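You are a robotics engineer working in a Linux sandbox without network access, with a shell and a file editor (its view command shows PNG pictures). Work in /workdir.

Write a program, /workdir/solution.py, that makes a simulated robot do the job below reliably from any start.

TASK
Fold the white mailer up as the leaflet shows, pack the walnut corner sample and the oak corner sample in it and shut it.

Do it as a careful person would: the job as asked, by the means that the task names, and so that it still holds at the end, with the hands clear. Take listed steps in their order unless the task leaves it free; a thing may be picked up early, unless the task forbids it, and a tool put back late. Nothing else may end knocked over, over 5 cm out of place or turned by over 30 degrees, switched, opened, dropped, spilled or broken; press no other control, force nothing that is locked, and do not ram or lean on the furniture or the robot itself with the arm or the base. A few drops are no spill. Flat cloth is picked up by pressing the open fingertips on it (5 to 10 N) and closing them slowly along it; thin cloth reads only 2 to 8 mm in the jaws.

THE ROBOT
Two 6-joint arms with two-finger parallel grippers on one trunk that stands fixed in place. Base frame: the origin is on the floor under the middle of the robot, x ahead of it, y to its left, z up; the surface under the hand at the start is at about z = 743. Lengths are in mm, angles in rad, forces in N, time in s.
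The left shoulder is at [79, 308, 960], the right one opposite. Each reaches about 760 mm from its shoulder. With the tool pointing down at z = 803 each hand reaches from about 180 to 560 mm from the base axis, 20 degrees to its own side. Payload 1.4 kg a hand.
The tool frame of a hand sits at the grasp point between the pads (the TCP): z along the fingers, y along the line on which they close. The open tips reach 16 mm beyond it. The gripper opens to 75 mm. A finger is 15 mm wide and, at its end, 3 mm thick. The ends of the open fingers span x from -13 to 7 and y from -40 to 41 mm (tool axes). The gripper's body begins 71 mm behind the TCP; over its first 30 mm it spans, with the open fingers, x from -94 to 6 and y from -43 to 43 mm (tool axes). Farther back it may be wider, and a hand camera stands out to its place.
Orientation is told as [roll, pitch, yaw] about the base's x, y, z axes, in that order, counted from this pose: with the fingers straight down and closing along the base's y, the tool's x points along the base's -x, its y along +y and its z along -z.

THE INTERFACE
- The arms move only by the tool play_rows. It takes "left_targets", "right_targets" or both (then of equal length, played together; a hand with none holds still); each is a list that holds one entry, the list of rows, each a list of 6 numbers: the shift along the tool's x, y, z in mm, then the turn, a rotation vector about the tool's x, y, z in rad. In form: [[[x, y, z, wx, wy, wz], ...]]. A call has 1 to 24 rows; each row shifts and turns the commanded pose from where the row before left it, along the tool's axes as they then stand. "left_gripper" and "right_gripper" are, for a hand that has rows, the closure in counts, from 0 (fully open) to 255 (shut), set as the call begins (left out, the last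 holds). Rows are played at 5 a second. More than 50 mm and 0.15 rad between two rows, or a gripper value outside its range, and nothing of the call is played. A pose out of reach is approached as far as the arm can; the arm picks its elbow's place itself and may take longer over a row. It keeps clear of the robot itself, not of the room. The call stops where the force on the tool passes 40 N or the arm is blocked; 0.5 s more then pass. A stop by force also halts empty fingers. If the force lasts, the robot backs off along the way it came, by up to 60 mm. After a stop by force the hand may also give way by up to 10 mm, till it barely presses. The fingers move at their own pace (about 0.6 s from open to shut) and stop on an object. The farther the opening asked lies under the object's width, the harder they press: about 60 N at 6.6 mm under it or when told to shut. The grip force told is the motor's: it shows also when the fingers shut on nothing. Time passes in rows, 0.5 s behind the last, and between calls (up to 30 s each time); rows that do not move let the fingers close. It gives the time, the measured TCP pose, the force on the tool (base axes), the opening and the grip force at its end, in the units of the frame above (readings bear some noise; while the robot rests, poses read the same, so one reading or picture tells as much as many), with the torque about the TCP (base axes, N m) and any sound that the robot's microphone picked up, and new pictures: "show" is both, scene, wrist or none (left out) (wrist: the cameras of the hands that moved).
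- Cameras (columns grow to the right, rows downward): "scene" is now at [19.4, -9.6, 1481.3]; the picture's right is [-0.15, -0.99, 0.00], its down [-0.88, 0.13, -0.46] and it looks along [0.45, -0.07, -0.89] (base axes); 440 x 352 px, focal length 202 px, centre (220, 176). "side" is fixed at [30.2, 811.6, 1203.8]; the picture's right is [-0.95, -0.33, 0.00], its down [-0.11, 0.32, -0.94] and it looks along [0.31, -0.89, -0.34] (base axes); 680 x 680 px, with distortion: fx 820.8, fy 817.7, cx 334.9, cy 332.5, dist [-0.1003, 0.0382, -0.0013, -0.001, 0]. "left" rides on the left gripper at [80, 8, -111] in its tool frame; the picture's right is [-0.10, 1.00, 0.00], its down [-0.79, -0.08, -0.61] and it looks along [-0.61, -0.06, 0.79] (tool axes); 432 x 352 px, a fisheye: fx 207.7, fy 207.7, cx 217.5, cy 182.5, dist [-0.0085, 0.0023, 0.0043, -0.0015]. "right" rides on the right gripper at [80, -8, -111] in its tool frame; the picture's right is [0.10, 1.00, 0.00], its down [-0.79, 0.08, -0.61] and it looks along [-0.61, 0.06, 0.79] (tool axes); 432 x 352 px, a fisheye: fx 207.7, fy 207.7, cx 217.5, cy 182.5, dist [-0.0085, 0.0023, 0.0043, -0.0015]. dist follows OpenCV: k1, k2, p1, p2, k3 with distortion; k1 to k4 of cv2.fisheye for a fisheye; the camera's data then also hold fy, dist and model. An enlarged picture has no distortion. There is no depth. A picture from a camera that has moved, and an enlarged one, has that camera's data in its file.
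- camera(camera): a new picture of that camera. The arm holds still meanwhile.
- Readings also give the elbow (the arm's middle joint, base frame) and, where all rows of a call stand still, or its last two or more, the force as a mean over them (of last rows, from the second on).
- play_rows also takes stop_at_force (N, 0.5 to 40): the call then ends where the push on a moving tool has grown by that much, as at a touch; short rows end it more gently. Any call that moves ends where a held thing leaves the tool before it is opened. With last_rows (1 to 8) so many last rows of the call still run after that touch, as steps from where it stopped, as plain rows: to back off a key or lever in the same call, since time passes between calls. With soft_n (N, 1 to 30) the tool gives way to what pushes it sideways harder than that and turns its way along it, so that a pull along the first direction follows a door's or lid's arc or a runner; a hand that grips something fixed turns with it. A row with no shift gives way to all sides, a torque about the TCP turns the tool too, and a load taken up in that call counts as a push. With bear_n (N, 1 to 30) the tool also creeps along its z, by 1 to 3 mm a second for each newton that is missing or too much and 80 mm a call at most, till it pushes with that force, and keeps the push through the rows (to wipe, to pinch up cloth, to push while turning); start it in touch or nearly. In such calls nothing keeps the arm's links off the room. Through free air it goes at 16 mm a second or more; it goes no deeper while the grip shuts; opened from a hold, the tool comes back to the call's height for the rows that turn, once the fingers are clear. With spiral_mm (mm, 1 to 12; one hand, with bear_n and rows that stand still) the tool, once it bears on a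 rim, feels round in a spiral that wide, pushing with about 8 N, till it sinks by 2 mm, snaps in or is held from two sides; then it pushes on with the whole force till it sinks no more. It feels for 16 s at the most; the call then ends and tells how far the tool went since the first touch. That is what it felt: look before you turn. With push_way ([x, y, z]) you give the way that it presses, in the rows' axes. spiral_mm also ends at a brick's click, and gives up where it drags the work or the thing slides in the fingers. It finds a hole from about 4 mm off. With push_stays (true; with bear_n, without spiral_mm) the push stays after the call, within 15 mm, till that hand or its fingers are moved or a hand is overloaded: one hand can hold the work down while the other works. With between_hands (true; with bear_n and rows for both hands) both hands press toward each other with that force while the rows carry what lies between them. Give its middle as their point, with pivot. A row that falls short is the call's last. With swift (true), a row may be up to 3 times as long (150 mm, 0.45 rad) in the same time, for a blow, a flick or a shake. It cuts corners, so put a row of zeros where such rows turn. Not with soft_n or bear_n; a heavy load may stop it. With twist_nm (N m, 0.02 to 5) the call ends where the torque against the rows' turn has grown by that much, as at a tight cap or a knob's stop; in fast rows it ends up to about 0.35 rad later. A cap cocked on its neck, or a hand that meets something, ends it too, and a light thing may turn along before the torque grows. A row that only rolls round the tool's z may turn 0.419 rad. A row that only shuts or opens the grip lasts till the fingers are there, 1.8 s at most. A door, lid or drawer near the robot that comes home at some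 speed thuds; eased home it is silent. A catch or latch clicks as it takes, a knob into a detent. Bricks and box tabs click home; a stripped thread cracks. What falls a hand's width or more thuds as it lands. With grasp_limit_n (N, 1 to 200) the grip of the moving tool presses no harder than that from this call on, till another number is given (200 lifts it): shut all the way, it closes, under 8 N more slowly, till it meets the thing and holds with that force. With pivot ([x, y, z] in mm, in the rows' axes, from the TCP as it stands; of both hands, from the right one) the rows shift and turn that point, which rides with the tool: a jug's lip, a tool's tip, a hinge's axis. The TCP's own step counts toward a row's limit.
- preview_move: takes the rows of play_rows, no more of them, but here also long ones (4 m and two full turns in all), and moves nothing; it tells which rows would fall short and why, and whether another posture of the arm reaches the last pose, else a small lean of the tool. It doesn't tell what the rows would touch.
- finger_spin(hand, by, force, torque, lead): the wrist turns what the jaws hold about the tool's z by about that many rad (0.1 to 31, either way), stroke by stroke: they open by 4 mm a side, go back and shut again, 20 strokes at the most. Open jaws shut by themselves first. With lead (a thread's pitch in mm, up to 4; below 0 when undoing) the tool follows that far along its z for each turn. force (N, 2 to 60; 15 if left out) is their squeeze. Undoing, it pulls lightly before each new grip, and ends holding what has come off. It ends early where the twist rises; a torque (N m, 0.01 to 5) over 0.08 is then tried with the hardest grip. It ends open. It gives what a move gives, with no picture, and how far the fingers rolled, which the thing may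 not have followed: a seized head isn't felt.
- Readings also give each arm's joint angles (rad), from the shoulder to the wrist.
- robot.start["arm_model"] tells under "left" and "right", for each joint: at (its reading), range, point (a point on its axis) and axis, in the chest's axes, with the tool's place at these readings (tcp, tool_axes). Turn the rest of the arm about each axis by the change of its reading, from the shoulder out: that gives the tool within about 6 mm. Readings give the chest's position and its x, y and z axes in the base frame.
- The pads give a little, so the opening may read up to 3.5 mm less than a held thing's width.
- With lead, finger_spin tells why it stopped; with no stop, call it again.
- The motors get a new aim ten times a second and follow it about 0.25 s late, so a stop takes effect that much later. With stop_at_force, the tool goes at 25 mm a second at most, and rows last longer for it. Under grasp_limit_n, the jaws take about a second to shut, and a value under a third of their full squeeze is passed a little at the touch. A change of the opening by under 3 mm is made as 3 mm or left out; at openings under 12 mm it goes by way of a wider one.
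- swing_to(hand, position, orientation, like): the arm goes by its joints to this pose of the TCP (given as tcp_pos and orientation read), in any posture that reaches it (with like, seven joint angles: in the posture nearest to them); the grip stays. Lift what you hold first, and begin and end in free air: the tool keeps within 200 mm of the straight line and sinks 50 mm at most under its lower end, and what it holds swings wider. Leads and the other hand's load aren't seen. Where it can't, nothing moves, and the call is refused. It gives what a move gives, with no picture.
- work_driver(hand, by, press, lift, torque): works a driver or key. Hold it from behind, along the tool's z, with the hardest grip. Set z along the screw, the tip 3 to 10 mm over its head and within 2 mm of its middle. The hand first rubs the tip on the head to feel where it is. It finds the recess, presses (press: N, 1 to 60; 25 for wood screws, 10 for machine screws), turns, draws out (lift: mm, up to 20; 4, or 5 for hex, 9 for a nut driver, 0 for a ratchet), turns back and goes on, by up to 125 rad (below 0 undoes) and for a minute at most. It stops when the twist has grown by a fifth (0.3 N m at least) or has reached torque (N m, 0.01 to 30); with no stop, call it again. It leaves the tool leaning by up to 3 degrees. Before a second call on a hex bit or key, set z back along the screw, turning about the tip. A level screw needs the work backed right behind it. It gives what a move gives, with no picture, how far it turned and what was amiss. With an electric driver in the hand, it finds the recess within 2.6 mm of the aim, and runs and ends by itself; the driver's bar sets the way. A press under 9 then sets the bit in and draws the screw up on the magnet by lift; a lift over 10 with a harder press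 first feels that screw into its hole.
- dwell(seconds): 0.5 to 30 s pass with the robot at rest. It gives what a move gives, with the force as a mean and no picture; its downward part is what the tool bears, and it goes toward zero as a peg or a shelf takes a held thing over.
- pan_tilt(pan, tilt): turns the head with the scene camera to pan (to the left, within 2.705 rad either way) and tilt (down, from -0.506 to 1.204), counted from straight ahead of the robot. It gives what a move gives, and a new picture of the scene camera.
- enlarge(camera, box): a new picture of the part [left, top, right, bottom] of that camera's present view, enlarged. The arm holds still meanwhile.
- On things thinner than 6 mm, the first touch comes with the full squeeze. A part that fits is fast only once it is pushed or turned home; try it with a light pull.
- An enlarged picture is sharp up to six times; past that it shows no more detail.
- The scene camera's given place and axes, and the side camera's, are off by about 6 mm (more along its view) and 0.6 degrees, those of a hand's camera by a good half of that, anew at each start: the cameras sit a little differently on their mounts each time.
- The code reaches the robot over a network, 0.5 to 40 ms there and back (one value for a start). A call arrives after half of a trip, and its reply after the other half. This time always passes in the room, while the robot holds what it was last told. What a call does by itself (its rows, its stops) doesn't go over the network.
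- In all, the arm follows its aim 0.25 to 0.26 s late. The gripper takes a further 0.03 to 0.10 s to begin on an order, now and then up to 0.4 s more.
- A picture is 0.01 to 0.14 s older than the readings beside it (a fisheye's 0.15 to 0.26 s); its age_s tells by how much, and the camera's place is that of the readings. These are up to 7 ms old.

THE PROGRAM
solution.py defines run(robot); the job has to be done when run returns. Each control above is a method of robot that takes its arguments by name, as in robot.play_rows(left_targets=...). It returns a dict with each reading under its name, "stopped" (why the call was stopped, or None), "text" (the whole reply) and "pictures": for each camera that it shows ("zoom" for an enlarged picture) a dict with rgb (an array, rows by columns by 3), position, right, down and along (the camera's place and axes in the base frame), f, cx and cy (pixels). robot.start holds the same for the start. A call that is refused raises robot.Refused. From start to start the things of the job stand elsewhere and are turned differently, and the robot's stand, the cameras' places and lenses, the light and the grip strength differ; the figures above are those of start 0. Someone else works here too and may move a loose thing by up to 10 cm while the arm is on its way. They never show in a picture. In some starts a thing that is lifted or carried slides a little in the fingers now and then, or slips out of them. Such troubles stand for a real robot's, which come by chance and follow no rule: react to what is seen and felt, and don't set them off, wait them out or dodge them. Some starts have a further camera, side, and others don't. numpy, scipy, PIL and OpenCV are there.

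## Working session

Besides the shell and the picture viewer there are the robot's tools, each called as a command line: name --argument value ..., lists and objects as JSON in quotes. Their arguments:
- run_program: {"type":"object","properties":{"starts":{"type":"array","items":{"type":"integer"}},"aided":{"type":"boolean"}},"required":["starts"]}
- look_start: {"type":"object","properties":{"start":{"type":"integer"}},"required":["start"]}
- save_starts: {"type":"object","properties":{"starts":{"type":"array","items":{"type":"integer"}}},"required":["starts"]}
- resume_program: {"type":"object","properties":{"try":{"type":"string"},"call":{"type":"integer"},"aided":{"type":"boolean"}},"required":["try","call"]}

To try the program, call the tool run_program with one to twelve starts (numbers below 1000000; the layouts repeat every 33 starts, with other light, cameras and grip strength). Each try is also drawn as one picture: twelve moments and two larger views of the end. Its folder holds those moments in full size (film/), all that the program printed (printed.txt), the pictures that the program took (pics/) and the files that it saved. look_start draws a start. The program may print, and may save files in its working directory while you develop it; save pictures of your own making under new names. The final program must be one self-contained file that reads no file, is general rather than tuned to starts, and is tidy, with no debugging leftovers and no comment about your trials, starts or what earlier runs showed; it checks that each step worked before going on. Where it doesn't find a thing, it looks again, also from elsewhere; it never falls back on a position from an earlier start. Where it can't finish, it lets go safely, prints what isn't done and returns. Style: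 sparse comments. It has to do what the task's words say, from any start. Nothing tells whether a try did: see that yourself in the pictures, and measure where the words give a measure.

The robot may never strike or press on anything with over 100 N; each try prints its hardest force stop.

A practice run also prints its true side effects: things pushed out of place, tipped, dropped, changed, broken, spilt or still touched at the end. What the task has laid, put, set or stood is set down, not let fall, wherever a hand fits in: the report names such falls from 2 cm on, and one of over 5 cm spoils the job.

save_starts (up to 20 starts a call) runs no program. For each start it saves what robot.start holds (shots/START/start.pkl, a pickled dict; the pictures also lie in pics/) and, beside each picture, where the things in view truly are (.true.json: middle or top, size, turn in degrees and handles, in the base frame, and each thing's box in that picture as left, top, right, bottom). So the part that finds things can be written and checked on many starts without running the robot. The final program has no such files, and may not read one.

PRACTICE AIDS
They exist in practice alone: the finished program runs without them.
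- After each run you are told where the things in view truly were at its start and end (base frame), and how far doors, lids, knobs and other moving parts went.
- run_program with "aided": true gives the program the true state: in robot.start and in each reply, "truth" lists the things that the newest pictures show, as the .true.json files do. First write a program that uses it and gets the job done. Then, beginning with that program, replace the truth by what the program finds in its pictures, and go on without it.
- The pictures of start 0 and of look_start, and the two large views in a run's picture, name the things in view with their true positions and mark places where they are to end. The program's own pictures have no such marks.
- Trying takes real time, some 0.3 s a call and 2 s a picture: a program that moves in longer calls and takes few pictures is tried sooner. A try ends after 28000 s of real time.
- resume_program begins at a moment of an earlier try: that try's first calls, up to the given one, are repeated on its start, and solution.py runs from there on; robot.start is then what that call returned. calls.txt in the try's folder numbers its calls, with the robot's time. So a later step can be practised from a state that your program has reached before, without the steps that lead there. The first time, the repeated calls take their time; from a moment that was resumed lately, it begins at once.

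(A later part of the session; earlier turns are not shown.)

run_program --starts '[53,55,57,59,61,62,63,64,65,45,46,50]' --aided true

```text
start 53: the program ran to its end; ended at 1064 s after 639 calls; force stops 0; side effects: none; picture: runs/146_start53/film.png
truly, at the start (base frame, mm): white mailer middle [378.0, -17.0, 748.0], turned -86.0 degrees; walnut corner sample middle [611.0, 223.0, 757.0], turned 110.0 degrees; white mailer inside top [382.0, -17.0, 750.0], turned -86.0 degrees; oak corner sample middle [515.0, -260.0, 757.0], turned -2.0 degrees; shirt mount middle [365.0, 701.0, 746.0], turned -87.0 degrees; white mailer right inner wall middle [391.0, -226.0, 748.0], turned to -0.0 degrees (shut 90.0, open 0.0); white mailer left inner wall middle [364.0, 192.0, 748.0], turned to -0.0 degrees (shut 90.0, open 0.0); white mailer right wall top middle [389.0, -191.0, 748.0], turned to -0.0 degrees (shut 90.0, open 0.0); mailer leaflet middle [687.0, -402.0, 879.0], turned -86.0 degrees; white mailer left wall top middle [366.0, 158.0, 748.0], turned to -0.0 degrees (shut 90.0, open 0.0); white mailer right front ear middle [290.0, -158.0, 748.0], turned to -0.0 degrees (shut 90.0, open 0.0); white mailer right outer wall middle [387.0, -157.0, 748.0], turned to 0.0 degrees (shut 90.0, open 0.0); white mailer left outer wall middle [368.0, 123.0, 748.0], turned to 0.0 degrees (shut 90.0, open 0.0)
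truly, at the end (base frame, mm): white mailer middle [395.0, -24.0, 748.0], turned -88.0 degrees; walnut corner sample middle [400.0, -46.0, 760.0], turned 93.0 degrees; white mailer inside top [399.0, -24.0, 750.0], turned -88.0 degrees; oak corner sample middle [394.0, -8.0, 760.0], turned -87.0 degrees; shirt mount middle [365.0, 701.0, 746.0], turned -87.0 degrees; white mailer right wall top middle [399.0, -130.0, 811.0], turned to 92.8 degrees (shut 90.0, open 0.0); white mailer right front ear middle [362.0, -131.0, 779.0], turned to 89.6 degrees (shut 90.0, open 0.0); white mailer right outer wall middle [399.0, -133.0, 780.0], turned to 89.6 degrees (shut 90.0, open 0.0); white mailer left wall top middle [391.0, 81.0, 811.0], turned to 92.6 degrees (shut 90.0, open 0.0); white mailer right inner wall middle [399.0, -126.0, 780.0], turned to 86.5 degrees (shut 90.0, open 0.0); white mailer right lid wing middle [399.0, -121.0, 785.0], turned to 90.0 degrees (shut 90.0, open 0.0); white mailer left front ear middle [354.0, 79.0, 779.0], turned to 89.6 degrees (shut 90.0, open 0.0); white mailer left outer wall middle [391.0, 84.0, 780.0], turned to 89.6 degrees (shut 90.0, open 0.0); white mailer right back ear middle [435.0, -128.0, 778.0], turned to 89.6 degrees (shut 90.0, open 0.0); white mailer left inner wall middle [391.0, 77.0, 780.0], turned to 86.8 degrees (shut 90.0, open 0.0); white mailer left lid wing middle [391.0, 72.0, 785.0], turned to 90.6 degrees (shut 90.0, open 0.0)
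truly, parts that move: white mailer right inner wall turns from 90 (shut) to 0 (open) degrees: -0 at the start, -0 to 112.3 on the way, 86.5 at the end; white mailer left inner wall turns from 90 (shut) to 0 (open) degrees: -0 at the start, -0 to 109.3 on the way, 86.8 at the end; white mailer right wall top turns from 90 (shut) to 0 (open) degrees: -0 at the start, -0 to 99.1 on the way, 92.8 at the end; white mailer left wall top turns from 90 (shut) to 0 (open) degrees: -0 at the start, -0.2 to 98.4 on the way, 92.6 at the end; white mailer right front ear turns from 90 (shut) to 0 (open) degrees: -0 at the start, -6.6 to 155.3 on the way, 89.6 at the end; white mailer right outer wall turns from 90 (shut) to 0 (open) degrees: 0 at the start, -0.1 to 90.5 on the way, 89.6 at the end; white mailer left outer wall turns from 90 (shut) to 0 (open) degrees: 0 at the start, -0.1 to 90.5 on the way, 89.6 at the end; white mailer left front ear turns from 90 (shut) to 0 (open) degrees: -0 at the start, -6.6 to 116 on the way, 89.6 at the end

start 55: the program ran to its end; ended at 1198 s after 724 calls; force stops 0; side effects: none; picture: runs/146_start55/film.png
truly, at the start (base frame, mm): white mailer middle [394.0, 32.0, 751.0], turned -81.0 degrees; walnut corner sample middle [514.0, 326.0, 760.0], turned -88.0 degrees; white mailer inside top [398.0, 32.0, 753.0], turned -81.0 degrees; oak corner sample middle [520.0, -260.0, 760.0], turned -50.0 degrees; white mailer left front ear middle [277.0, 150.0, 751.0], turned to -0.0 degrees (shut 90.0, open 0.0); white mailer left outer wall middle [372.0, 170.0, 751.0], turned to 0.0 degrees (shut 90.0, open 0.0); white mailer left wall top middle [366.0, 204.0, 751.0], turned to -0.0 degrees (shut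 90.0, open 0.0); white mailer left inner wall middle [361.0, 238.0, 751.0], turned to -0.0 degrees (shut 90.0, open 0.0); white mailer front wall middle [297.0, 16.0, 751.0], turned to 0.0 degrees (shut 90.0, open 0.0); white mailer left back ear middle [468.0, 180.0, 751.0], turned to 0.0 degrees (shut 90.0, open 0.0); white mailer back wall middle [491.0, 47.0, 751.0], turned to 0.0 degrees (shut 90.0, open 0.0); white mailer right front ear middle [320.0, -117.0, 751.0], turned to -0.0 degrees (shut 90.0, open 0.0); white mailer left lid wing middle [568.0, 182.0, 751.0], turned to 0.0 degrees (shut 90.0, open 0.0); white mailer right outer wall middle [416.0, -106.0, 751.0], turned to 0.0 degrees (shut 90.0, open 0.0); white mailer lid middle [586.0, 63.0, 751.0], turned to -0.0 degrees (shut 90.0, open 0.0); packing work board middle [523.0, -49.0, 745.0], turned -81.0 degrees
truly, at the end (base frame, mm): white mailer middle [411.0, 37.0, 751.0], turned -85.0 degrees; walnut corner sample middle [412.0, 56.0, 763.0], turned -175.0 degrees; white mailer inside top [415.0, 38.0, 753.0], turned -85.0 degrees; oak corner sample middle [416.0, 15.0, 763.0], turned 5.0 degrees; shirt mount middle [257.0, 686.0, 749.0], turned -78.0 degrees; white mailer left wall top middle [402.0, 142.0, 814.0], turned to 92.7 degrees (shut 90.0, open 0.0); white mailer left front ear middle [365.0, 139.0, 782.0], turned to 89.6 degrees (shut 90.0, open 0.0); white mailer left outer wall middle [401.0, 146.0, 783.0], turned to 89.6 degrees (shut 90.0, open 0.0); white mailer left inner wall middle [402.0, 138.0, 783.0], turned to 86.7 degrees (shut 90.0, open 0.0); white mailer left lid wing middle [402.0, 134.0, 788.0], turned to 89.8 degrees (shut 90.0, open 0.0); white mailer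 right front ear middle [384.0, -71.0, 782.0], turned to 89.6 degrees (shut 90.0, open 0.0); white mailer right wall top middle [421.0, -67.0, 814.0], turned to 92.6 degrees (shut 90.0, open 0.0); white mailer left back ear middle [438.0, 145.0, 781.0], turned to 89.6 degrees (shut 90.0, open 0.0); white mailer right outer wall middle [421.0, -71.0, 783.0], turned to 89.6 degrees (shut 90.0, open 0.0); white mailer right inner wall middle [421.0, -64.0, 783.0], turned to 86.7 degrees (shut 90.0, open 0.0); white mailer right lid wing middle [420.0, -59.0, 788.0], turned to 90.9 degrees (shut 90.0, open 0.0)
truly, parts that move: white mailer left front ear turns from 90 (shut) to 0 (open) degrees: -0 at the start, -6.7 to 113.9 on the way, 89.6 at the end; white mailer left outer wall turns from 90 (shut) to 0 (open) degrees: 0 at the start, -0.1 to 90.5 on the way, 89.6 at the end; white mailer left wall top turns from 90 (shut) to 0 (open) degrees: -0 at the start, -0.1 to 98.2 on the way, 92.7 at the end; white mailer left inner wall turns from 90 (shut) to 0 (open) degrees: -0 at the start, -0 to 113.3 on the way, 86.7 at the end; white mailer front wall turns from 90 (shut) to 0 (open) degrees: 0 at the start, 0 to 138.1 on the way, 89.2 at the end; white mailer left back ear turns from 90 (shut) to 0 (open) degrees: 0 at the start, -7.7 to 132.3 on the way, 89.6 at the end; white mailer back wall turns from 90 (shut) to 0 (open) degrees: 0 at the start, 0 to 91.2 on the way, 90.6 at the end; white mailer right front ear turns from 90 (shut) to 0 (open) degrees: -0 at the start, -6.7 to 158.8 on the way, 89.6 at the end

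start 57: the program ran to its end; ended at 1189 s after 713 calls; force stops 0; side effects: none; picture: runs/146_start57/film.png
truly, at the start (base frame, mm): white mailer middle [368.0, 28.0, 748.0], turned -92.0 degrees; walnut corner sample middle [616.0, 263.0, 756.0], turned -30.0 degrees; white mailer inside top [372.0, 28.0, 749.0], turned -92.0 degrees; oak corner sample middle [377.0, -318.0, 756.0], turned -134.0 degrees; white mailer right outer wall middle [364.0, -112.0, 748.0], turned to 0.0 degrees (shut 90.0, open 0.0); white mailer right front ear middle [267.0, -104.0, 748.0], turned to -0.0 degrees (shut 90.0, open 0.0); white mailer right wall top middle [363.0, -147.0, 748.0], turned to -0.0 degrees (shut 90.0, open 0.0); white mailer right inner wall middle [362.0, -181.0, 748.0], turned to -0.0 degrees (shut 90.0, open 0.0); white mailer right back ear middle [461.0, -110.0, 748.0], turned to 0.0 degrees (shut 90.0, open 0.0); white mailer front wall middle [271.0, 31.0, 748.0], turned to 0.0 degrees (shut 90.0, open 0.0); packing work board middle [480.0, -76.0, 742.0], turned -92.0 degrees; white mailer back wall middle [466.0, 25.0, 748.0], turned to 0.0 degrees (shut 90.0, open 0.0); white mailer right lid wing middle [561.0, -99.0, 748.0], turned to 0.0 degrees (shut 90.0, open 0.0); white mailer left front ear middle [276.0, 165.0, 748.0], turned to -0.0 degrees (shut 90.0, open 0.0); white mailer lid middle [563.0, 22.0, 748.0], turned to -0.0 degrees (shut 90.0, open 0.0); white mailer left outer wall middle [373.0, 168.0, 748.0], turned to 0.0 degrees (shut 90.0, open 0.0)
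truly, at the end (base frame, mm): white mailer middle [399.0, 13.0, 748.0], turned -89.0 degrees; walnut corner sample middle [402.0, -3.0, 759.0], turned 2.0 degrees; white mailer inside top [403.0, 13.0, 749.0], turned -89.0 degrees; oak corner sample middle [406.0, 35.0, 759.0], turned -180.0 degrees; shirt mount middle [357.0, 699.0, 745.0], turned -92.0 degrees; white mailer right wall top middle [400.0, -92.0, 811.0], turned to 92.6 degrees (shut 90.0, open 0.0); white mailer right front ear middle [363.0, -92.0, 778.0], turned to 89.6 degrees (shut 90.0, open 0.0); white mailer left wall top middle [398.0, 118.0, 811.0], turned to 92.5 degrees (shut 90.0, open 0.0); white mailer right outer wall middle [400.0, -95.0, 779.0], turned to 89.6 degrees (shut 90.0, open 0.0); white mailer left front ear middle [361.0, 118.0, 778.0], turned to 89.6 degrees (shut 90.0, open 0.0); white mailer right inner wall middle [400.0, -88.0, 779.0], turned to 86.7 degrees (shut 90.0, open 0.0); mailer leaflet middle [639.0, -386.0, 879.0], turned -92.0 degrees; white mailer right lid wing middle [400.0, -83.0, 785.0], turned to 91.1 degrees (shut 90.0, open 0.0); white mailer left outer wall middle [398.0, 122.0, 779.0], turned to 89.6 degrees (shut 90.0, open 0.0); white mailer left inner wall middle [398.0, 115.0, 779.0], turned to 86.8 degrees (shut 90.0, open 0.0); white mailer left lid wing middle [398.0, 110.0, 785.0], turned to 89.8 degrees (shut 90.0, open 0.0)
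truly, parts that move: white mailer right outer wall turns from 90 (shut) to 0 (open) degrees: 0 at the start, 0 to 90.4 on the way, 89.6 at the end; white mailer right front ear turns from 90 (shut) to 0 (open) degrees: -0 at the start, -6.7 to 160.9 on the way, 89.6 at the end; white mailer right wall top turns from 90 (shut) to 0 (open) degrees: -0 at the start, -0.4 to 98.2 on the way, 92.6 at the end; white mailer right inner wall turns from 90 (shut) to 0 (open) degrees: -0 at the start, -0 to 113.2 on the way, 86.7 at the end; white mailer right back ear turns from 90 (shut) to 0 (open) degrees: 0 at the start, -8.1 to 162.4 on the way, 89.6 at the end; white mailer front wall turns from 90 (shut) to 0 (open) degrees: 0 at the start, 0 to 138.1 on the way, 89.2 at the end; white mailer back wall turns from 90 (shut) to 0 (open) degrees: 0 at the start, 0 to 91.2 on the way, 90.6 at the end; white mailer right lid wing turns from 90 (shut) to 0 (open) degrees: 0 at the start, 0 to 172 on the way, 91.1 at the end

start 59: the program ran to its end; ended at 1244 s after 741 calls; force stops 0; side effects: none; picture: runs/146_start59/film.png
truly, at the start (base frame, mm): white mailer middle [314.0, 41.0, 754.0], turned -88.0 degrees; walnut corner sample middle [522.0, 272.0, 762.0], turned 175.0 degrees; white mailer inside top [318.0, 41.0, 755.0], turned -88.0 degrees; oak corner sample middle [395.0, -265.0, 762.0], turned 57.0 degrees; white mailer right wall top middle [320.0, -134.0, 754.0], turned to -0.0 degrees (shut 90.0, open 0.0); white mailer right outer wall middle [319.0, -99.0, 754.0], turned to 0.0 degrees (shut 90.0, open 0.0); white mailer right inner wall middle [322.0, -168.0, 754.0], turned to -0.0 degrees (shut 90.0, open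 0.0); white mailer right front ear middle [222.0, -97.0, 754.0], turned to -0.0 degrees (shut 90.0, open 0.0); white mailer right back ear middle [416.0, -90.0, 754.0], turned to 0.0 degrees (shut 90.0, open 0.0); packing work board middle [433.0, -54.0, 748.0], turned -88.0 degrees; white mailer front wall middle [216.0, 38.0, 754.0], turned to 0.0 degrees (shut 90.0, open 0.0); white mailer back wall middle [412.0, 45.0, 754.0], turned to 0.0 degrees (shut 90.0, open 0.0); white mailer right lid wing middle [514.0, -72.0, 754.0], turned to 0.0 degrees (shut 90.0, open 0.0); white mailer left inner wall middle [306.0, 250.0, 754.0], turned to -0.0 degrees (shut 90.0, open 0.0); white mailer lid middle [508.0, 48.0, 754.0], turned to -0.0 degrees (shut 90.0, open 0.0); shirt mount middle [291.0, 729.0, 751.0], turned -87.0 degrees
truly, at the end (base frame, mm): white mailer middle [393.0, 21.0, 754.0], turned -92.0 degrees; walnut corner sample middle [397.0, 43.0, 765.0], turned 176.0 degrees; white mailer inside top [397.0, 21.0, 755.0], turned -92.0 degrees; oak corner sample middle [391.0, 0.0, 765.0], turned -3.0 degrees; shirt mount middle [291.0, 729.0, 751.0], turned -87.0 degrees; mailer leaflet middle [613.0, -354.0, 885.0], turned -88.0 degrees; white mailer right wall top middle [389.0, -84.0, 817.0], turned to 92.5 degrees (shut 90.0, open 0.0); white mailer right front ear middle [352.0, -83.0, 784.0], turned to 89.6 degrees (shut 90.0, open 0.0); white mailer right outer wall middle [389.0, -88.0, 785.0], turned to 89.6 degrees (shut 90.0, open 0.0); white mailer right inner wall middle [389.0, -80.0, 785.0], turned to 86.9 degrees (shut 90.0, open 0.0); white mailer right lid wing middle [389.0, -76.0, 791.0], turned to 91.4 degrees (shut 90.0, open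 0.0); white mailer left wall top middle [398.0, 126.0, 817.0], turned to 92.7 degrees (shut 90.0, open 0.0); white mailer right back ear middle [425.0, -86.0, 784.0], turned to 89.6 degrees (shut 90.0, open 0.0); white mailer left front ear middle [361.0, 127.0, 784.0], turned to 89.6 degrees (shut 90.0, open 0.0); white mailer left outer wall middle [398.0, 129.0, 785.0], turned to 89.6 degrees (shut 90.0, open 0.0); white mailer left inner wall middle [397.0, 122.0, 785.0], turned to 86.7 degrees (shut 90.0, open 0.0)
truly, parts that move: white mailer right wall top turns from 90 (shut) to 0 (open) degrees: -0 at the start, -1.2 to 99.8 on the way, 92.5 at the end; white mailer right outer wall turns from 90 (shut) to 0 (open) degrees: 0 at the start, -0.1 to 90.5 on the way, 89.6 at the end; white mailer right inner wall turns from 90 (shut) to 0 (open) degrees: -0 at the start, -0.1 to 113.3 on the way, 86.9 at the end; white mailer right front ear turns from 90 (shut) to 0 (open) degrees: -0 at the start, -7.5 to 155.1 on the way, 89.6 at the end; white mailer right back ear turns from 90 (shut) to 0 (open) degrees: 0 at the start, -10 to 165.1 on the way, 89.6 at the end; white mailer front wall turns from 90 (shut) to 0 (open) degrees: 0 at the start, 0 to 138.4 on the way, 89.2 at the end; white mailer back wall turns from 90 (shut) to 0 (open) degrees: 0 at the start, 0 to 91.4 on the way, 90.6 at the end; white mailer right lid wing turns from 90 (shut) to 0 (open) degrees: 0 at the start, -1.4 to 172 on the way, 91.4 at the end

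start 61: the program ran to its end; ended at 1197 s after 723 calls; force stops 0; side effects: none; picture: runs/146_start61/film.png
truly, at the start (base frame, mm): white mailer middle [327.0, -42.0, 747.0], turned -83.0 degrees; walnut corner sample middle [525.0, 245.0, 755.0], turned -42.0 degrees; white mailer inside top [331.0, -42.0, 748.0], turned -83.0 degrees; oak corner sample middle [388.0, -351.0, 755.0], turned -149.0 degrees; white mailer right wall top middle [349.0, -216.0, 747.0], turned to -0.0 degrees (shut 90.0, open 0.0); white mailer right inner wall middle [354.0, -250.0, 747.0], turned to -0.0 degrees (shut 90.0, open 0.0); white mailer right outer wall middle [345.0, -181.0, 747.0], turned to 0.0 degrees (shut 90.0, open 0.0); white mailer right front ear middle [248.0, -188.0, 747.0], turned to -0.0 degrees (shut 90.0, open 0.0); white mailer right back ear middle [440.0, -164.0, 747.0], turned to 0.0 degrees (shut 90.0, open 0.0); white mailer left front ear middle [214.0, 79.0, 747.0], turned to -0.0 degrees (shut 90.0, open 0.0); white mailer left outer wall middle [310.0, 97.0, 747.0], turned to 0.0 degrees (shut 90.0, open 0.0); packing work board middle [454.0, -127.0, 741.0], turned -83.0 degrees; white mailer left wall top middle [305.0, 131.0, 747.0], turned to -0.0 degrees (shut 90.0, open 0.0); white mailer left inner wall middle [301.0, 165.0, 747.0], turned to -0.0 degrees (shut 90.0, open 0.0); white mailer front wall middle [230.0, -55.0, 747.0], turned to 0.0 degrees (shut 90.0, open 0.0); white mailer left back ear middle [406.0, 104.0, 747.0], turned to 0.0 degrees (shut 90.0, open 0.0)
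truly, at the end (base frame, mm): white mailer middle [411.0, 7.0, 747.0], turned -90.0 degrees; walnut corner sample middle [413.0, -16.0, 758.0], turned 4.0 degrees; white mailer inside top [415.0, 7.0, 748.0], turned -90.0 degrees; oak corner sample middle [419.0, 26.0, 758.0], turned -180.0 degrees; shirt mount middle [255.0, 669.0, 744.0], turned -84.0 degrees; white mailer left wall top middle [410.0, 112.0, 810.0], turned to 92.7 degrees (shut 90.0, open 0.0); white mailer left front ear middle [373.0, 112.0, 777.0], turned to 89.6 degrees (shut 90.0, open 0.0); white mailer left outer wall middle [410.0, 115.0, 779.0], turned to 89.6 degrees (shut 90.0, open 0.0); white mailer left inner wall middle [410.0, 108.0, 778.0], turned to 86.7 degrees (shut 90.0, open 0.0); white mailer left lid wing middle [410.0, 104.0, 784.0], turned to 89.1 degrees (shut 90.0, open 0.0); white mailer left back ear middle [446.0, 112.0, 777.0], turned to 89.6 degrees (shut 90.0, open 0.0); mailer leaflet middle [660.0, -408.0, 878.0], turned -83.0 degrees; white mailer right wall top middle [411.0, -98.0, 810.0], turned to 92.7 degrees (shut 90.0, open 0.0); white mailer right front ear middle [374.0, -99.0, 777.0], turned to 89.6 degrees (shut 90.0, open 0.0)
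truly, parts that move: white mailer right wall top turns from 90 (shut) to 0 (open) degrees: -0 at the start, -0 to 99.6 on the way, 92.7 at the end; white mailer right inner wall turns from 90 (shut) to 0 (open) degrees: -0 at the start, -0 to 107.9 on the way, 86.6 at the end; white mailer right outer wall turns from 90 (shut) to 0 (open) degrees: 0 at the start, -0.1 to 90.4 on the way, 89.6 at the end; white mailer right front ear turns from 90 (shut) to 0 (open) degrees: -0 at the start, -6.2 to 159.8 on the way, 89.6 at the end; white mailer right back ear turns from 90 (shut) to 0 (open) degrees: 0 at the start, -7.4 to 161.5 on the way, 89.6 at the end; white mailer left front ear turns from 90 (shut) to 0 (open) degrees: -0 at the start, -6.2 to 113.4 on the way, 89.6 at the end; white mailer left outer wall turns from 90 (shut) to 0 (open) degrees: 0 at the start, -0.1 to 90.5 on the way, 89.6 at the end; white mailer left wall top turns from 90 (shut) to 0 (open) degrees: -0 at the start, -0.3 to 98.3 on the way, 92.7 at the end

start 62: the program ran to its end; ended at 1220 s after 714 calls; force stops 0; side effects: none; picture: runs/146_start62/film.png
truly, at the start (base frame, mm): white mailer middle [360.0, -127.0, 745.0], turned -95.0 degrees; walnut corner sample middle [583.0, 202.0, 753.0], turned -33.0 degrees; white mailer inside top [364.0, -127.0, 746.0], turned -95.0 degrees; oak corner sample middle [458.0, -401.0, 753.0], turned 82.0 degrees; shirt mount middle [401.0, 548.0, 742.0], turned -95.0 degrees; white mailer right inner wall middle [341.0, -335.0, 745.0], turned to -0.0 degrees (shut 90.0, open 0.0); white mailer right wall top middle [344.0, -301.0, 745.0], turned to -0.0 degrees (shut 90.0, open 0.0); mailer leaflet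 middle [606.0, -556.0, 876.0], turned -95.0 degrees; white mailer right outer wall middle [347.0, -266.0, 745.0], turned to 0.0 degrees (shut 90.0, open 0.0); white mailer right front ear middle [251.0, -252.0, 745.0], turned to -0.0 degrees (shut 90.0, open 0.0); white mailer left inner wall middle [379.0, 81.0, 745.0], turned to -0.0 degrees (shut 90.0, open 0.0); white mailer right back ear middle [444.0, -270.0, 745.0], turned to 0.0 degrees (shut 90.0, open 0.0); shirt chart middle [773.0, 566.0, 867.0], turned -95.0 degrees; white mailer left wall top middle [376.0, 47.0, 745.0], turned to -0.0 degrees (shut 90.0, open 0.0)
truly, at the end (base frame, mm): white mailer middle [385.0, 49.0, 745.0], turned -88.0 degrees; walnut corner sample middle [394.0, 26.0, 756.0], turned 4.0 degrees; white mailer inside top [389.0, 49.0, 746.0], turned -88.0 degrees; oak corner sample middle [389.0, 69.0, 756.0], turned -177.0 degrees; white mailer left wall top middle [381.0, 154.0, 807.0], turned to 92.7 degrees (shut 90.0, open 0.0); shirt mount middle [401.0, 548.0, 742.0], turned -95.0 degrees; white mailer left front ear middle [344.0, 153.0, 775.0], turned to 89.6 degrees (shut 90.0, open 0.0); white mailer left outer wall middle [381.0, 157.0, 776.0], turned to 89.6 degrees (shut 90.0, open 0.0); white mailer left lid wing middle [381.0, 146.0, 782.0], turned to 89.5 degrees (shut 90.0, open 0.0); white mailer left inner wall middle [381.0, 150.0, 776.0], turned to 86.7 degrees (shut 90.0, open 0.0); white mailer left back ear middle [417.0, 155.0, 775.0], turned to 89.6 degrees (shut 90.0, open 0.0); mailer leaflet middle [606.0, -556.0, 876.0], turned -95.0 degrees; white mailer lid middle [386.0, 49.0, 805.0], turned to 91.5 degrees (shut 90.0, open 0.0); white mailer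 front wall middle [318.0, 46.0, 776.0], turned to 89.2 degrees (shut 90.0, open 0.0); white mailer tuck flap middle [321.0, 46.0, 775.0], turned to 88.1 degrees (shut 90.0, open 0.0)
truly, parts that move: white mailer right inner wall turns from 90 (shut) to 0 (open) degrees: -0 at the start, -0.2 to 109.8 on the way, 87.1 at the end; white mailer right wall top turns from 90 (shut) to 0 (open) degrees: -0 at the start, -0 to 99.7 on the way, 92.3 at the end; white mailer right outer wall turns from 90 (shut) to 0 (open) degrees: 0 at the start, -0.1 to 90.5 on the way, 89.6 at the end; white mailer right front ear turns from 90 (shut) to 0 (open) degrees: -0 at the start, -8.2 to 153.9 on the way, 89.6 at the end; white mailer left inner wall turns from 90 (shut) to 0 (open) degrees: -0 at the start, -0 to 115.8 on the way, 86.7 at the end; white mailer right back ear turns from 90 (shut) to 0 (open) degrees: 0 at the start, -7.1 to 165.4 on the way, 89.6 at the end; white mailer left wall top turns from 90 (shut) to 0 (open) degrees: -0 at the start, -0.4 to 98.3 on the way, 92.7 at the end; white mailer left front ear turns from 90 (shut) to 0 (open) degrees: -0 at the start, -8.2 to 112.9 on the way, 89.6 at the end

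start 63: the program ran to its end; ended at 1199 s after 711 calls; force stops 0; side effects: none; picture: runs/146_start63/film.png
truly, at the start (base frame, mm): white mailer middle [335.0, -175.0, 753.0], turned -105.0 degrees; walnut corner sample middle [568.0, 38.0, 762.0], turned 59.0 degrees; white mailer inside top [339.0, -176.0, 755.0], turned -105.0 degrees; oak corner sample middle [375.0, -467.0, 762.0], turned 170.0 degrees; shirt mount middle [465.0, 453.0, 751.0], turned -104.0 degrees; white mailer right inner wall middle [282.0, -377.0, 753.0], turned to -0.0 degrees (shut 90.0, open 0.0); white mailer right wall top middle [290.0, -344.0, 753.0], turned to -0.0 degrees (shut 90.0, open 0.0); white mailer right front ear middle [207.0, -280.0, 753.0], turned to -0.0 degrees (shut 90.0, open 0.0); white mailer right outer wall middle [299.0, -310.0, 753.0], turned to 0.0 degrees (shut 90.0, open 0.0); mailer leaflet middle [505.0, -639.0, 885.0], turned -105.0 degrees; white mailer right back ear middle [394.0, -330.0, 753.0], turned to 0.0 degrees (shut 90.0, open 0.0); white mailer left inner wall middle [389.0, 27.0, 753.0], turned to -0.0 degrees (shut 90.0, open 0.0); white mailer left wall top middle [380.0, -6.0, 753.0], turned to -0.0 degrees (shut 90.0, open 0.0); packing work board middle [421.0, -301.0, 747.0], turned -105.0 degrees; white mailer left front ear middle [276.0, -20.0, 753.0], turned to -0.0 degrees (shut 90.0, open 0.0); white mailer right lid wing middle [494.0, -342.0, 753.0], turned to 0.0 degrees (shut 90.0, open 0.0)
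truly, at the end (base frame, mm): white mailer middle [387.0, -2.0, 753.0], turned -93.0 degrees; walnut corner sample middle [390.0, -21.0, 765.0], turned -3.0 degrees; white mailer inside top [391.0, -2.0, 755.0], turned -93.0 degrees; oak corner sample middle [398.0, 20.0, 765.0], turned 176.0 degrees; mailer leaflet middle [506.0, -639.0, 885.0], turned -105.0 degrees; shirt mount middle [465.0, 453.0, 751.0], turned -104.0 degrees; white mailer left wall top middle [393.0, 103.0, 816.0], turned to 91.4 degrees (shut 90.0, open 0.0); white mailer left front ear middle [356.0, 105.0, 784.0], turned to 89.6 degrees (shut 90.0, open 0.0); white mailer left outer wall middle [393.0, 107.0, 785.0], turned to 89.6 degrees (shut 90.0, open 0.0); white mailer left inner wall middle [393.0, 99.0, 785.0], turned to 88.0 degrees (shut 90.0, open 0.0); white mailer left lid wing middle [393.0, 95.0, 791.0], turned to 89.1 degrees (shut 90.0, open 0.0); packing work board middle [421.0, -301.0, 747.0], turned -105.0 degrees; white mailer left back ear middle [429.0, 101.0, 783.0], turned to 89.6 degrees (shut 90.0, open 0.0); white mailer front wall middle [321.0, 2.0, 785.0], turned to 89.2 degrees (shut 90.0, open 0.0); white mailer tuck flap middle [324.0, 2.0, 784.0], turned to 88.1 degrees (shut 90.0, open 0.0); white mailer lid middle [388.0, -2.0, 814.0], turned to 91.5 degrees (shut 90.0, open 0.0)
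truly, parts that move: white mailer right inner wall turns from 90 (shut) to 0 (open) degrees: -0 at the start, -0 to 113 on the way, 89 at the end; white mailer right wall top turns from 90 (shut) to 0 (open) degrees: -0 at the start, -0 to 99.5 on the way, 90.3 at the end; white mailer right front ear turns from 90 (shut) to 0 (open) degrees: -0 at the start, -6.6 to 151.4 on the way, 89.6 at the end; white mailer right outer wall turns from 90 (shut) to 0 (open) degrees: 0 at the start, -0.1 to 90.5 on the way, 89.6 at the end; white mailer right back ear turns from 90 (shut) to 0 (open) degrees: 0 at the start, -11.2 to 165.6 on the way, 89.6 at the end; white mailer left inner wall turns from 90 (shut) to 0 (open) degrees: -0 at the start, -0 to 114.1 on the way, 88 at the end; white mailer left wall top turns from 90 (shut) to 0 (open) degrees: -0 at the start, -0 to 99.1 on the way, 91.4 at the end; white mailer left front ear turns from 90 (shut) to 0 (open) degrees: -0 at the start, -6.6 to 113.6 on the way, 89.6 at the end

start 64: the program ran to its end; ended at 1199 s after 717 calls; force stops 0; side effects: none; picture: runs/146_start64/film.png
truly, at the start (base frame, mm): white mailer middle [419.0, 62.0, 753.0], turned -79.0 degrees; walnut corner sample middle [711.0, 356.0, 762.0], turned 17.0 degrees; white mailer inside top [423.0, 63.0, 755.0], turned -79.0 degrees; oak corner sample middle [447.0, -348.0, 762.0], turned -137.0 degrees; white mailer left inner wall middle [380.0, 268.0, 753.0], turned to -0.0 degrees (shut 90.0, open 0.0); white mailer left wall top middle [387.0, 234.0, 753.0], turned to -0.0 degrees (shut 90.0, open 0.0); shirt mount middle [362.0, 738.0, 751.0], turned -90.0 degrees; white mailer left front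 ear middle [299.0, 177.0, 753.0], turned to -0.0 degrees (shut 90.0, open 0.0); white mailer left outer wall middle [393.0, 200.0, 753.0], turned to 0.0 degrees (shut 90.0, open 0.0); mailer leaflet middle [652.0, -360.0, 884.0], turned -93.0 degrees; white mailer right inner wall middle [458.0, -143.0, 753.0], turned to -0.0 degrees (shut 90.0, open 0.0); white mailer left back ear middle [489.0, 213.0, 753.0], turned to 0.0 degrees (shut 90.0, open 0.0); white mailer right front ear middle [349.0, -88.0, 753.0], turned to -0.0 degrees (shut 90.0, open 0.0); white mailer right wall top middle [452.0, -110.0, 753.0], turned to -0.0 degrees (shut 90.0, open 0.0)
truly, at the end (base frame, mm): white mailer middle [407.0, 25.0, 753.0], turned -91.0 degrees; walnut corner sample middle [407.0, 10.0, 765.0], turned -1.0 degrees; white mailer inside top [411.0, 25.0, 755.0], turned -91.0 degrees; oak corner sample middle [407.0, 52.0, 765.0], turned 176.0 degrees; shirt mount middle [362.0, 738.0, 751.0], turned -90.0 degrees; white mailer right wall top middle [405.0, -80.0, 816.0], turned to 92.0 degrees (shut 90.0, open 0.0); white mailer right outer wall middle [405.0, -83.0, 785.0], turned to 89.6 degrees (shut 90.0, open 0.0); white mailer right inner wall middle [405.0, -76.0, 785.0], turned to 87.4 degrees (shut 90.0, open 0.0); white mailer right lid wing middle [406.0, -71.0, 790.0], turned to 91.0 degrees (shut 90.0, open 0.0); mailer leaflet middle [652.0, -360.0, 884.0], turned -93.0 degrees; white mailer right back ear middle [442.0, -80.0, 783.0], turned to 89.6 degrees (shut 90.0, open 0.0); white mailer left wall top middle [409.0, 131.0, 816.0], turned to 92.8 degrees (shut 90.0, open 0.0); white mailer left front ear middle [372.0, 131.0, 784.0], turned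 to 89.6 degrees (shut 90.0, open 0.0)
truly, parts that move: white mailer left inner wall turns from 90 (shut) to 0 (open) degrees: -0 at the start, -0.1 to 114.6 on the way, 86.6 at the end; white mailer left wall top turns from 90 (shut) to 0 (open) degrees: -0 at the start, -0 to 98.6 on the way, 92.8 at the end; white mailer left front ear turns from 90 (shut) to 0 (open) degrees: -0 at the start, -8.6 to 114.4 on the way, 89.6 at the end; white mailer left outer wall turns from 90 (shut) to 0 (open) degrees: 0 at the start, -0.1 to 90.5 on the way, 89.6 at the end; white mailer right inner wall turns from 90 (shut) to 0 (open) degrees: -0 at the start, -0 to 108.1 on the way, 87.4 at the end; white mailer left back ear turns from 90 (shut) to 0 (open) degrees: 0 at the start, -8.9 to 133.2 on the way, 89.6 at the end; white mailer right front ear turns from 90 (shut) to 0 (open) degrees: -0 at the start, -8.6 to 150.3 on the way, 89.6 at the end; white mailer right wall top turns from 90 (shut) to 0 (open) degrees: -0 at the start, -0.1 to 98.6 on the way, 92 at the end

start 65: the program ran to its end; ended at 1209 s after 713 calls; force stops 0; side effects: none; picture: runs/146_start65/film.png
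truly, at the start (base frame, mm): white mailer middle [311.0, -15.0, 742.0], turned -90.0 degrees; walnut corner sample middle [554.0, 204.0, 750.0], turned 0.0 degrees; white mailer inside top [315.0, -15.0, 743.0], turned -90.0 degrees; oak corner sample middle [440.0, -424.0, 750.0], turned -88.0 degrees; white mailer right wall top middle [312.0, -190.0, 742.0], turned to -0.0 degrees (shut 90.0, open 0.0); white mailer right outer wall middle [311.0, -155.0, 742.0], turned to 0.0 degrees (shut 90.0, open 0.0); white mailer right inner wall middle [312.0, -224.0, 742.0], turned to -0.0 degrees (shut 90.0, open 0.0); white mailer right back ear middle [408.0, -149.0, 742.0], turned to 0.0 degrees (shut 90.0, open 0.0); packing work board middle [426.0, -115.0, 736.0], turned -90.0 degrees; white mailer right front ear middle [215.0, -150.0, 742.0], turned to -0.0 degrees (shut 90.0, open 0.0); white mailer right lid wing middle [507.0, -135.0, 742.0], turned to 0.0 degrees (shut 90.0, open 0.0); white mailer back wall middle [409.0, -15.0, 742.0], turned to 0.0 degrees (shut 90.0, open 0.0); shirt mount middle [335.0, 673.0, 739.0], turned -89.0 degrees; white mailer front wall middle [213.0, -15.0, 742.0], turned to 0.0 degrees (shut 90.0, open 0.0); white mailer lid middle [506.0, -14.0, 742.0], turned to -0.0 degrees (shut 90.0, open 0.0); white mailer left inner wall middle [311.0, 194.0, 742.0], turned to -0.0 degrees (shut 90.0, open 0.0)
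truly, at the end (base frame, mm): white mailer middle [374.0, -20.0, 742.0], turned -91.0 degrees; walnut corner sample middle [379.0, -37.0, 753.0], turned 89.0 degrees; white mailer inside top [378.0, -20.0, 743.0], turned -91.0 degrees; oak corner sample middle [380.0, 0.0, 753.0], turned -91.0 degrees; shirt mount middle [335.0, 673.0, 739.0], turned -89.0 degrees; mailer leaflet middle [596.0, -419.0, 873.0], turned -90.0 degrees; white mailer right wall top middle [372.0, -125.0, 805.0], turned to 92.7 degrees (shut 90.0, open 0.0); white mailer right front ear middle [335.0, -125.0, 773.0], turned to 89.6 degrees (shut 90.0, open 0.0); white mailer right outer wall middle [372.0, -129.0, 774.0], turned to 89.6 degrees (shut 90.0, open 0.0); white mailer left wall top middle [377.0, 85.0, 805.0], turned to 92.6 degrees (shut 90.0, open 0.0); white mailer right inner wall middle [372.0, -122.0, 774.0], turned to 86.7 degrees (shut 90.0, open 0.0); white mailer right lid wing middle [373.0, -117.0, 779.0], turned to 90.7 degrees (shut 90.0, open 0.0); white mailer left front ear middle [340.0, 86.0, 773.0], turned to 89.6 degrees (shut 90.0, open 0.0); white mailer left outer wall middle [377.0, 88.0, 774.0], turned to 89.6 degrees (shut 90.0, open 0.0); white mailer right back ear middle [409.0, -126.0, 772.0], turned to 89.6 degrees (shut 90.0, open 0.0); white mailer left inner wall middle [376.0, 81.0, 774.0], turned to 86.7 degrees (shut 90.0, open 0.0)
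truly, parts that move: white mailer right wall top turns from 90 (shut) to 0 (open) degrees: -0 at the start, -0 to 98.6 on the way, 92.7 at the end; white mailer right outer wall turns from 90 (shut) to 0 (open) degrees: 0 at the start, -0.1 to 90.4 on the way, 89.6 at the end; white mailer right inner wall turns from 90 (shut) to 0 (open) degrees: -0 at the start, -0 to 112 on the way, 86.7 at the end; white mailer right back ear turns from 90 (shut) to 0 (open) degrees: 0 at the start, -8.2 to 164 on the way, 89.6 at the end; white mailer right front ear turns from 90 (shut) to 0 (open) degrees: -0 at the start, -7.3 to 159.8 on the way, 89.6 at the end; white mailer right lid wing turns from 90 (shut) to 0 (open) degrees: 0 at the start, 0 to 172 on the way, 90.7 at the end; white mailer back wall turns from 90 (shut) to 0 (open) degrees: 0 at the start, -0.1 to 91.2 on the way, 90.6 at the end; white mailer front wall turns from 90 (shut) to 0 (open) degrees: 0 at the start, 0 to 138.3 on the way, 89.2 at the end

start 45: the program ran to its end; ended at 1180 s after 703 calls; force stops 0; side effects: none; picture: runs/146_start45/film.png
truly, at the start (base frame, mm): white mailer middle [361.0, -45.0, 752.0], turned -99.0 degrees; walnut corner sample middle [703.0, 227.0, 760.0], turned 133.0 degrees; white mailer inside top [365.0, -45.0, 753.0], turned -99.0 degrees; oak corner sample middle [362.0, -364.0, 760.0], turned -70.0 degrees; white mailer right front ear middle [244.0, -162.0, 752.0], turned to -0.0 degrees (shut 90.0, open 0.0); white mailer right outer wall middle [339.0, -183.0, 752.0], turned to 0.0 degrees (shut 90.0, open 0.0); white mailer right wall top middle [333.0, -217.0, 752.0], turned to -0.0 degrees (shut 90.0, open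 0.0); white mailer right inner wall middle [328.0, -251.0, 752.0], turned to -0.0 degrees (shut 90.0, open 0.0); white mailer front wall middle [265.0, -29.0, 752.0], turned to 0.0 degrees (shut 90.0, open 0.0); white mailer right back ear middle [435.0, -193.0, 752.0], turned to 0.0 degrees (shut 90.0, open 0.0); packing work board middle [459.0, -162.0, 746.0], turned -99.0 degrees; white mailer back wall middle [458.0, -60.0, 752.0], turned to 0.0 degrees (shut 90.0, open 0.0); white mailer right lid wing middle [535.0, -195.0, 752.0], turned to 0.0 degrees (shut 90.0, open 0.0); white mailer left front ear middle [288.0, 104.0, 752.0], turned to -0.0 degrees (shut 90.0, open 0.0); white mailer left outer wall middle [384.0, 94.0, 752.0], turned to 0.0 degrees (shut 90.0, open 0.0); white mailer lid middle [553.0, -76.0, 752.0], turned to -0.0 degrees (shut 90.0, open 0.0)
truly, at the end (base frame, mm): white mailer middle [378.0, -5.0, 752.0], turned -92.0 degrees; walnut corner sample middle [383.0, 14.0, 763.0], turned 177.0 degrees; white mailer inside top [382.0, -5.0, 753.0], turned -92.0 degrees; oak corner sample middle [383.0, -25.0, 763.0], turned -3.0 degrees; mailer leaflet middle [576.0, -490.0, 883.0], turned -99.0 degrees; white mailer left wall top middle [383.0, 100.0, 815.0], turned to 92.7 degrees (shut 90.0, open 0.0); white mailer left front ear middle [346.0, 101.0, 782.0], turned to 89.6 degrees (shut 90.0, open 0.0); white mailer left outer wall middle [383.0, 103.0, 783.0], turned to 89.6 degrees (shut 90.0, open 0.0); white mailer left inner wall middle [383.0, 96.0, 783.0], turned to 86.6 degrees (shut 90.0, open 0.0); white mailer left lid wing middle [383.0, 92.0, 789.0], turned to 89.6 degrees (shut 90.0, open 0.0); white mailer left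 back ear middle [419.0, 98.0, 782.0], turned to 89.6 degrees (shut 90.0, open 0.0); white mailer right wall top middle [374.0, -110.0, 815.0], turned to 92.5 degrees (shut 90.0, open 0.0); white mailer right front ear middle [337.0, -109.0, 782.0], turned to 89.6 degrees (shut 90.0, open 0.0); shirt mount middle [507.0, 641.0, 749.0], turned -99.0 degrees; white mailer right outer wall middle [374.0, -114.0, 783.0], turned to 89.6 degrees (shut 90.0, open 0.0); white mailer right inner wall middle [374.0, -107.0, 783.0], turned to 86.8 degrees (shut 90.0, open 0.0)
truly, parts that move: white mailer right front ear turns from 90 (shut) to 0 (open) degrees: -0 at the start, -5.2 to 154.5 on the way, 89.6 at the end; white mailer right outer wall turns from 90 (shut) to 0 (open) degrees: 0 at the start, -0.1 to 90.4 on the way, 89.6 at the end; white mailer right wall top turns from 90 (shut) to 0 (open) degrees: -0 at the start, -0 to 99.6 on the way, 92.5 at the end; white mailer right inner wall turns from 90 (shut) to 0 (open) degrees: -0 at the start, -0 to 113 on the way, 86.8 at the end; white mailer front wall turns from 90 (shut) to 0 (open) degrees: 0 at the start, 0 to 137.3 on the way, 89.2 at the end; white mailer right back ear turns from 90 (shut) to 0 (open) degrees: 0 at the start, -8.8 to 169.1 on the way, 89.6 at the end; white mailer back wall turns from 90 (shut) to 0 (open) degrees: 0 at the start, -0.1 to 91.2 on the way, 90.6 at the end; white mailer right lid wing turns from 90 (shut) to 0 (open) degrees: 0 at the start, -1.4 to 172 on the way, 91.6 at the end

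start 46: the program ran to its end; ended at 1236 s after 733 calls; force stops 0; side effects: none; picture: runs/146_start46/film.png
truly, at the start (base frame, mm): white mailer middle [356.0, -58.0, 742.0], turned -87.0 degrees; walnut corner sample middle [615.0, 225.0, 750.0], turned 23.0 degrees; white mailer inside top [360.0, -58.0, 743.0], turned -87.0 degrees; oak corner sample middle [417.0, -401.0, 750.0], turned -123.0 degrees; white mailer right wall top middle [367.0, -233.0, 742.0], turned to -0.0 degrees (shut 90.0, open 0.0); white mailer right outer wall middle [365.0, -198.0, 742.0], turned to 0.0 degrees (shut 90.0, open 0.0); white mailer right front ear middle [268.0, -198.0, 742.0], turned to -0.0 degrees (shut 90.0, open 0.0); white mailer right inner wall middle [369.0, -267.0, 742.0], turned to -0.0 degrees (shut 90.0, open 0.0); white mailer right back ear middle [461.0, -187.0, 742.0], turned to 0.0 degrees (shut 90.0, open 0.0); white mailer front wall middle [259.0, -64.0, 742.0], turned to 0.0 degrees (shut 90.0, open 0.0); packing work board middle [477.0, -151.0, 736.0], turned -87.0 degrees; white mailer back wall middle [454.0, -52.0, 742.0], turned to 0.0 degrees (shut 90.0, open 0.0); white mailer right lid wing middle [559.0, -166.0, 742.0], turned to 0.0 degrees (shut 90.0, open 0.0); shirt mount middle [350.0, 597.0, 739.0], turned -87.0 degrees; white mailer lid middle [551.0, -46.0, 742.0], turned to -0.0 degrees (shut 90.0, open 0.0); white mailer left front ear middle [252.0, 71.0, 742.0], turned to -0.0 degrees (shut 90.0, open 0.0)
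truly, at the end (base frame, mm): white mailer middle [394.0, -6.0, 742.0], turned -89.0 degrees; walnut corner sample middle [399.0, -26.0, 753.0], turned 92.0 degrees; white mailer inside top [398.0, -6.0, 743.0], turned -89.0 degrees; oak corner sample middle [396.0, 16.0, 753.0], turned -89.0 degrees; shirt mount middle [350.0, 597.0, 739.0], turned -87.0 degrees; white mailer left wall top middle [393.0, 99.0, 804.0], turned to 92.8 degrees (shut 90.0, open 0.0); white mailer left front ear middle [356.0, 99.0, 772.0], turned to 89.6 degrees (shut 90.0, open 0.0); white mailer left outer wall middle [393.0, 103.0, 773.0], turned to 89.6 degrees (shut 90.0, open 0.0); white mailer left lid wing middle [393.0, 92.0, 779.0], turned to 89.1 degrees (shut 90.0, open 0.0); white mailer left inner wall middle [393.0, 96.0, 773.0], turned to 86.5 degrees (shut 90.0, open 0.0); white mailer left back ear middle [429.0, 100.0, 772.0], turned to 89.6 degrees (shut 90.0, open 0.0)
truly, parts that move: white mailer right wall top turns from 90 (shut) to 0 (open) degrees: -0 at the start, -0 to 99.7 on the way, 93.8 at the end; white mailer right outer wall turns from 90 (shut) to 0 (open) degrees: 0 at the start, -0.1 to 90.5 on the way, 89.6 at the end; white mailer right front ear turns from 90 (shut) to 0 (open) degrees: -0 at the start, -5.9 to 158 on the way, 89.6 at the end; white mailer right inner wall turns from 90 (shut) to 0 (open) degrees: -0 at the start, -0.1 to 113.2 on the way, 85.6 at the end; white mailer right back ear turns from 90 (shut) to 0 (open) degrees: 0 at the start, -7.2 to 165.4 on the way, 89.6 at the end; white mailer front wall turns from 90 (shut) to 0 (open) degrees: 0 at the start, 0 to 137.7 on the way, 89.2 at the end; white mailer back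 wall turns from 90 (shut) to 0 (open) degrees: 0 at the start, 0 to 92 on the way, 90.6 at the end; white mailer right lid wing turns from 90 (shut) to 0 (open) degrees: 0 at the start, 0 to 172 on the way, 91.2 at the end

start 50: the program ran to its end; ended at 1313 s after 796 calls; force stops 0; side effects: none; picture: runs/146_start50/film.png
truly, at the start (base frame, mm): white mailer middle [315.0, -117.0, 760.0], turned -98.0 degrees; walnut corner sample middle [472.0, 144.0, 768.0], turned 0.0 degrees; white mailer inside top [319.0, -118.0, 761.0], turned -98.0 degrees; oak corner sample middle [357.0, -484.0, 768.0], turned -166.0 degrees; white mailer right outer wall middle [296.0, -256.0, 760.0], turned to 0.0 degrees (shut 90.0, open 0.0); white mailer right wall top middle [291.0, -290.0, 760.0], turned to -0.0 degrees (shut 90.0, open 0.0); white mailer right inner wall middle [286.0, -324.0, 760.0], turned to -0.0 degrees (shut 90.0, open 0.0); white mailer right back ear middle [392.0, -264.0, 760.0], turned to 0.0 degrees (shut 90.0, open 0.0); white mailer right front ear middle [201.0, -237.0, 760.0], turned to -0.0 degrees (shut 90.0, open 0.0); packing work board middle [415.0, -232.0, 754.0], turned -98.0 degrees; white mailer back wall middle [412.0, -131.0, 760.0], turned to 0.0 degrees (shut 90.0, open 0.0); white mailer front wall middle [218.0, -104.0, 760.0], turned to 0.0 degrees (shut 90.0, open 0.0); white mailer right lid wing middle [493.0, -264.0, 760.0], turned to 0.0 degrees (shut 90.0, open 0.0); shirt mount middle [455.0, 550.0, 757.0], turned -99.0 degrees; white mailer lid middle [508.0, -144.0, 760.0], turned to -0.0 degrees (shut 90.0, open 0.0); white mailer left inner wall middle [344.0, 90.0, 760.0],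 turned to -0.0 degrees (shut 90.0, open 0.0)
truly, at the end (base frame, mm): white mailer middle [380.0, -89.0, 760.0], turned -96.0 degrees; walnut corner sample middle [382.0, -110.0, 771.0], turned 86.0 degrees; white mailer inside top [384.0, -89.0, 761.0], turned -96.0 degrees; oak corner sample middle [383.0, -68.0, 771.0], turned -95.0 degrees; mailer leaflet middle [545.0, -555.0, 891.0], turned -99.0 degrees; shirt mount middle [455.0, 550.0, 757.0], turned -99.0 degrees; white mailer right wall top middle [370.0, -193.0, 823.0], turned to 92.7 degrees (shut 90.0, open 0.0); white mailer right front ear middle [333.0, -190.0, 790.0], turned to 89.6 degrees (shut 90.0, open 0.0); white mailer right outer wall middle [369.0, -197.0, 791.0], turned to 89.6 degrees (shut 90.0, open 0.0); white mailer right inner wall middle [370.0, -190.0, 791.0], turned to 86.6 degrees (shut 90.0, open 0.0); white mailer right lid wing middle [370.0, -186.0, 797.0], turned to 89.0 degrees (shut 90.0, open 0.0); packing work board middle [416.0, -232.0, 754.0], turned -98.0 degrees; white mailer right back ear middle [406.0, -197.0, 789.0], turned to 89.6 degrees (shut 90.0, open 0.0); white mailer left wall top middle [390.0, 16.0, 823.0], turned to 91.4 degrees (shut 90.0, open 0.0); white mailer left front ear middle [354.0, 20.0, 790.0], turned to 89.6 degrees (shut 90.0, open 0.0); white mailer left outer wall middle [391.0, 19.0, 791.0], turned to 89.6 degrees (shut 90.0, open 0.0)
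truly, parts that move: white mailer right outer wall turns from 90 (shut) to 0 (open) degrees: 0 at the start, -0.1 to 90.4 on the way, 89.6 at the end; white mailer right wall top turns from 90 (shut) to 0 (open) degrees: -0 at the start, -0.3 to 98.8 on the way, 92.7 at the end; white mailer right inner wall turns from 90 (shut) to 0 (open) degrees: -0 at the start, -0 to 112.6 on the way, 86.6 at the end; white mailer right back ear turns from 90 (shut) to 0 (open) degrees: 0 at the start, -7.2 to 165.7 on the way, 89.6 at the end; white mailer right front ear turns from 90 (shut) to 0 (open) degrees: -0 at the start, -5.8 to 156.8 on the way, 89.6 at the end; white mailer back wall turns from 90 (shut) to 0 (open) degrees: 0 at the start, 0 to 91.2 on the way, 91.1 at the end; white mailer front wall turns from 90 (shut) to 0 (open) degrees: 0 at the start, 0 to 137.6 on the way, 89.2 at the end; white mailer right lid wing turns from 90 (shut) to 0 (open) degrees: 0 at the start, 0 to 172 on the way, 89 at the end
```

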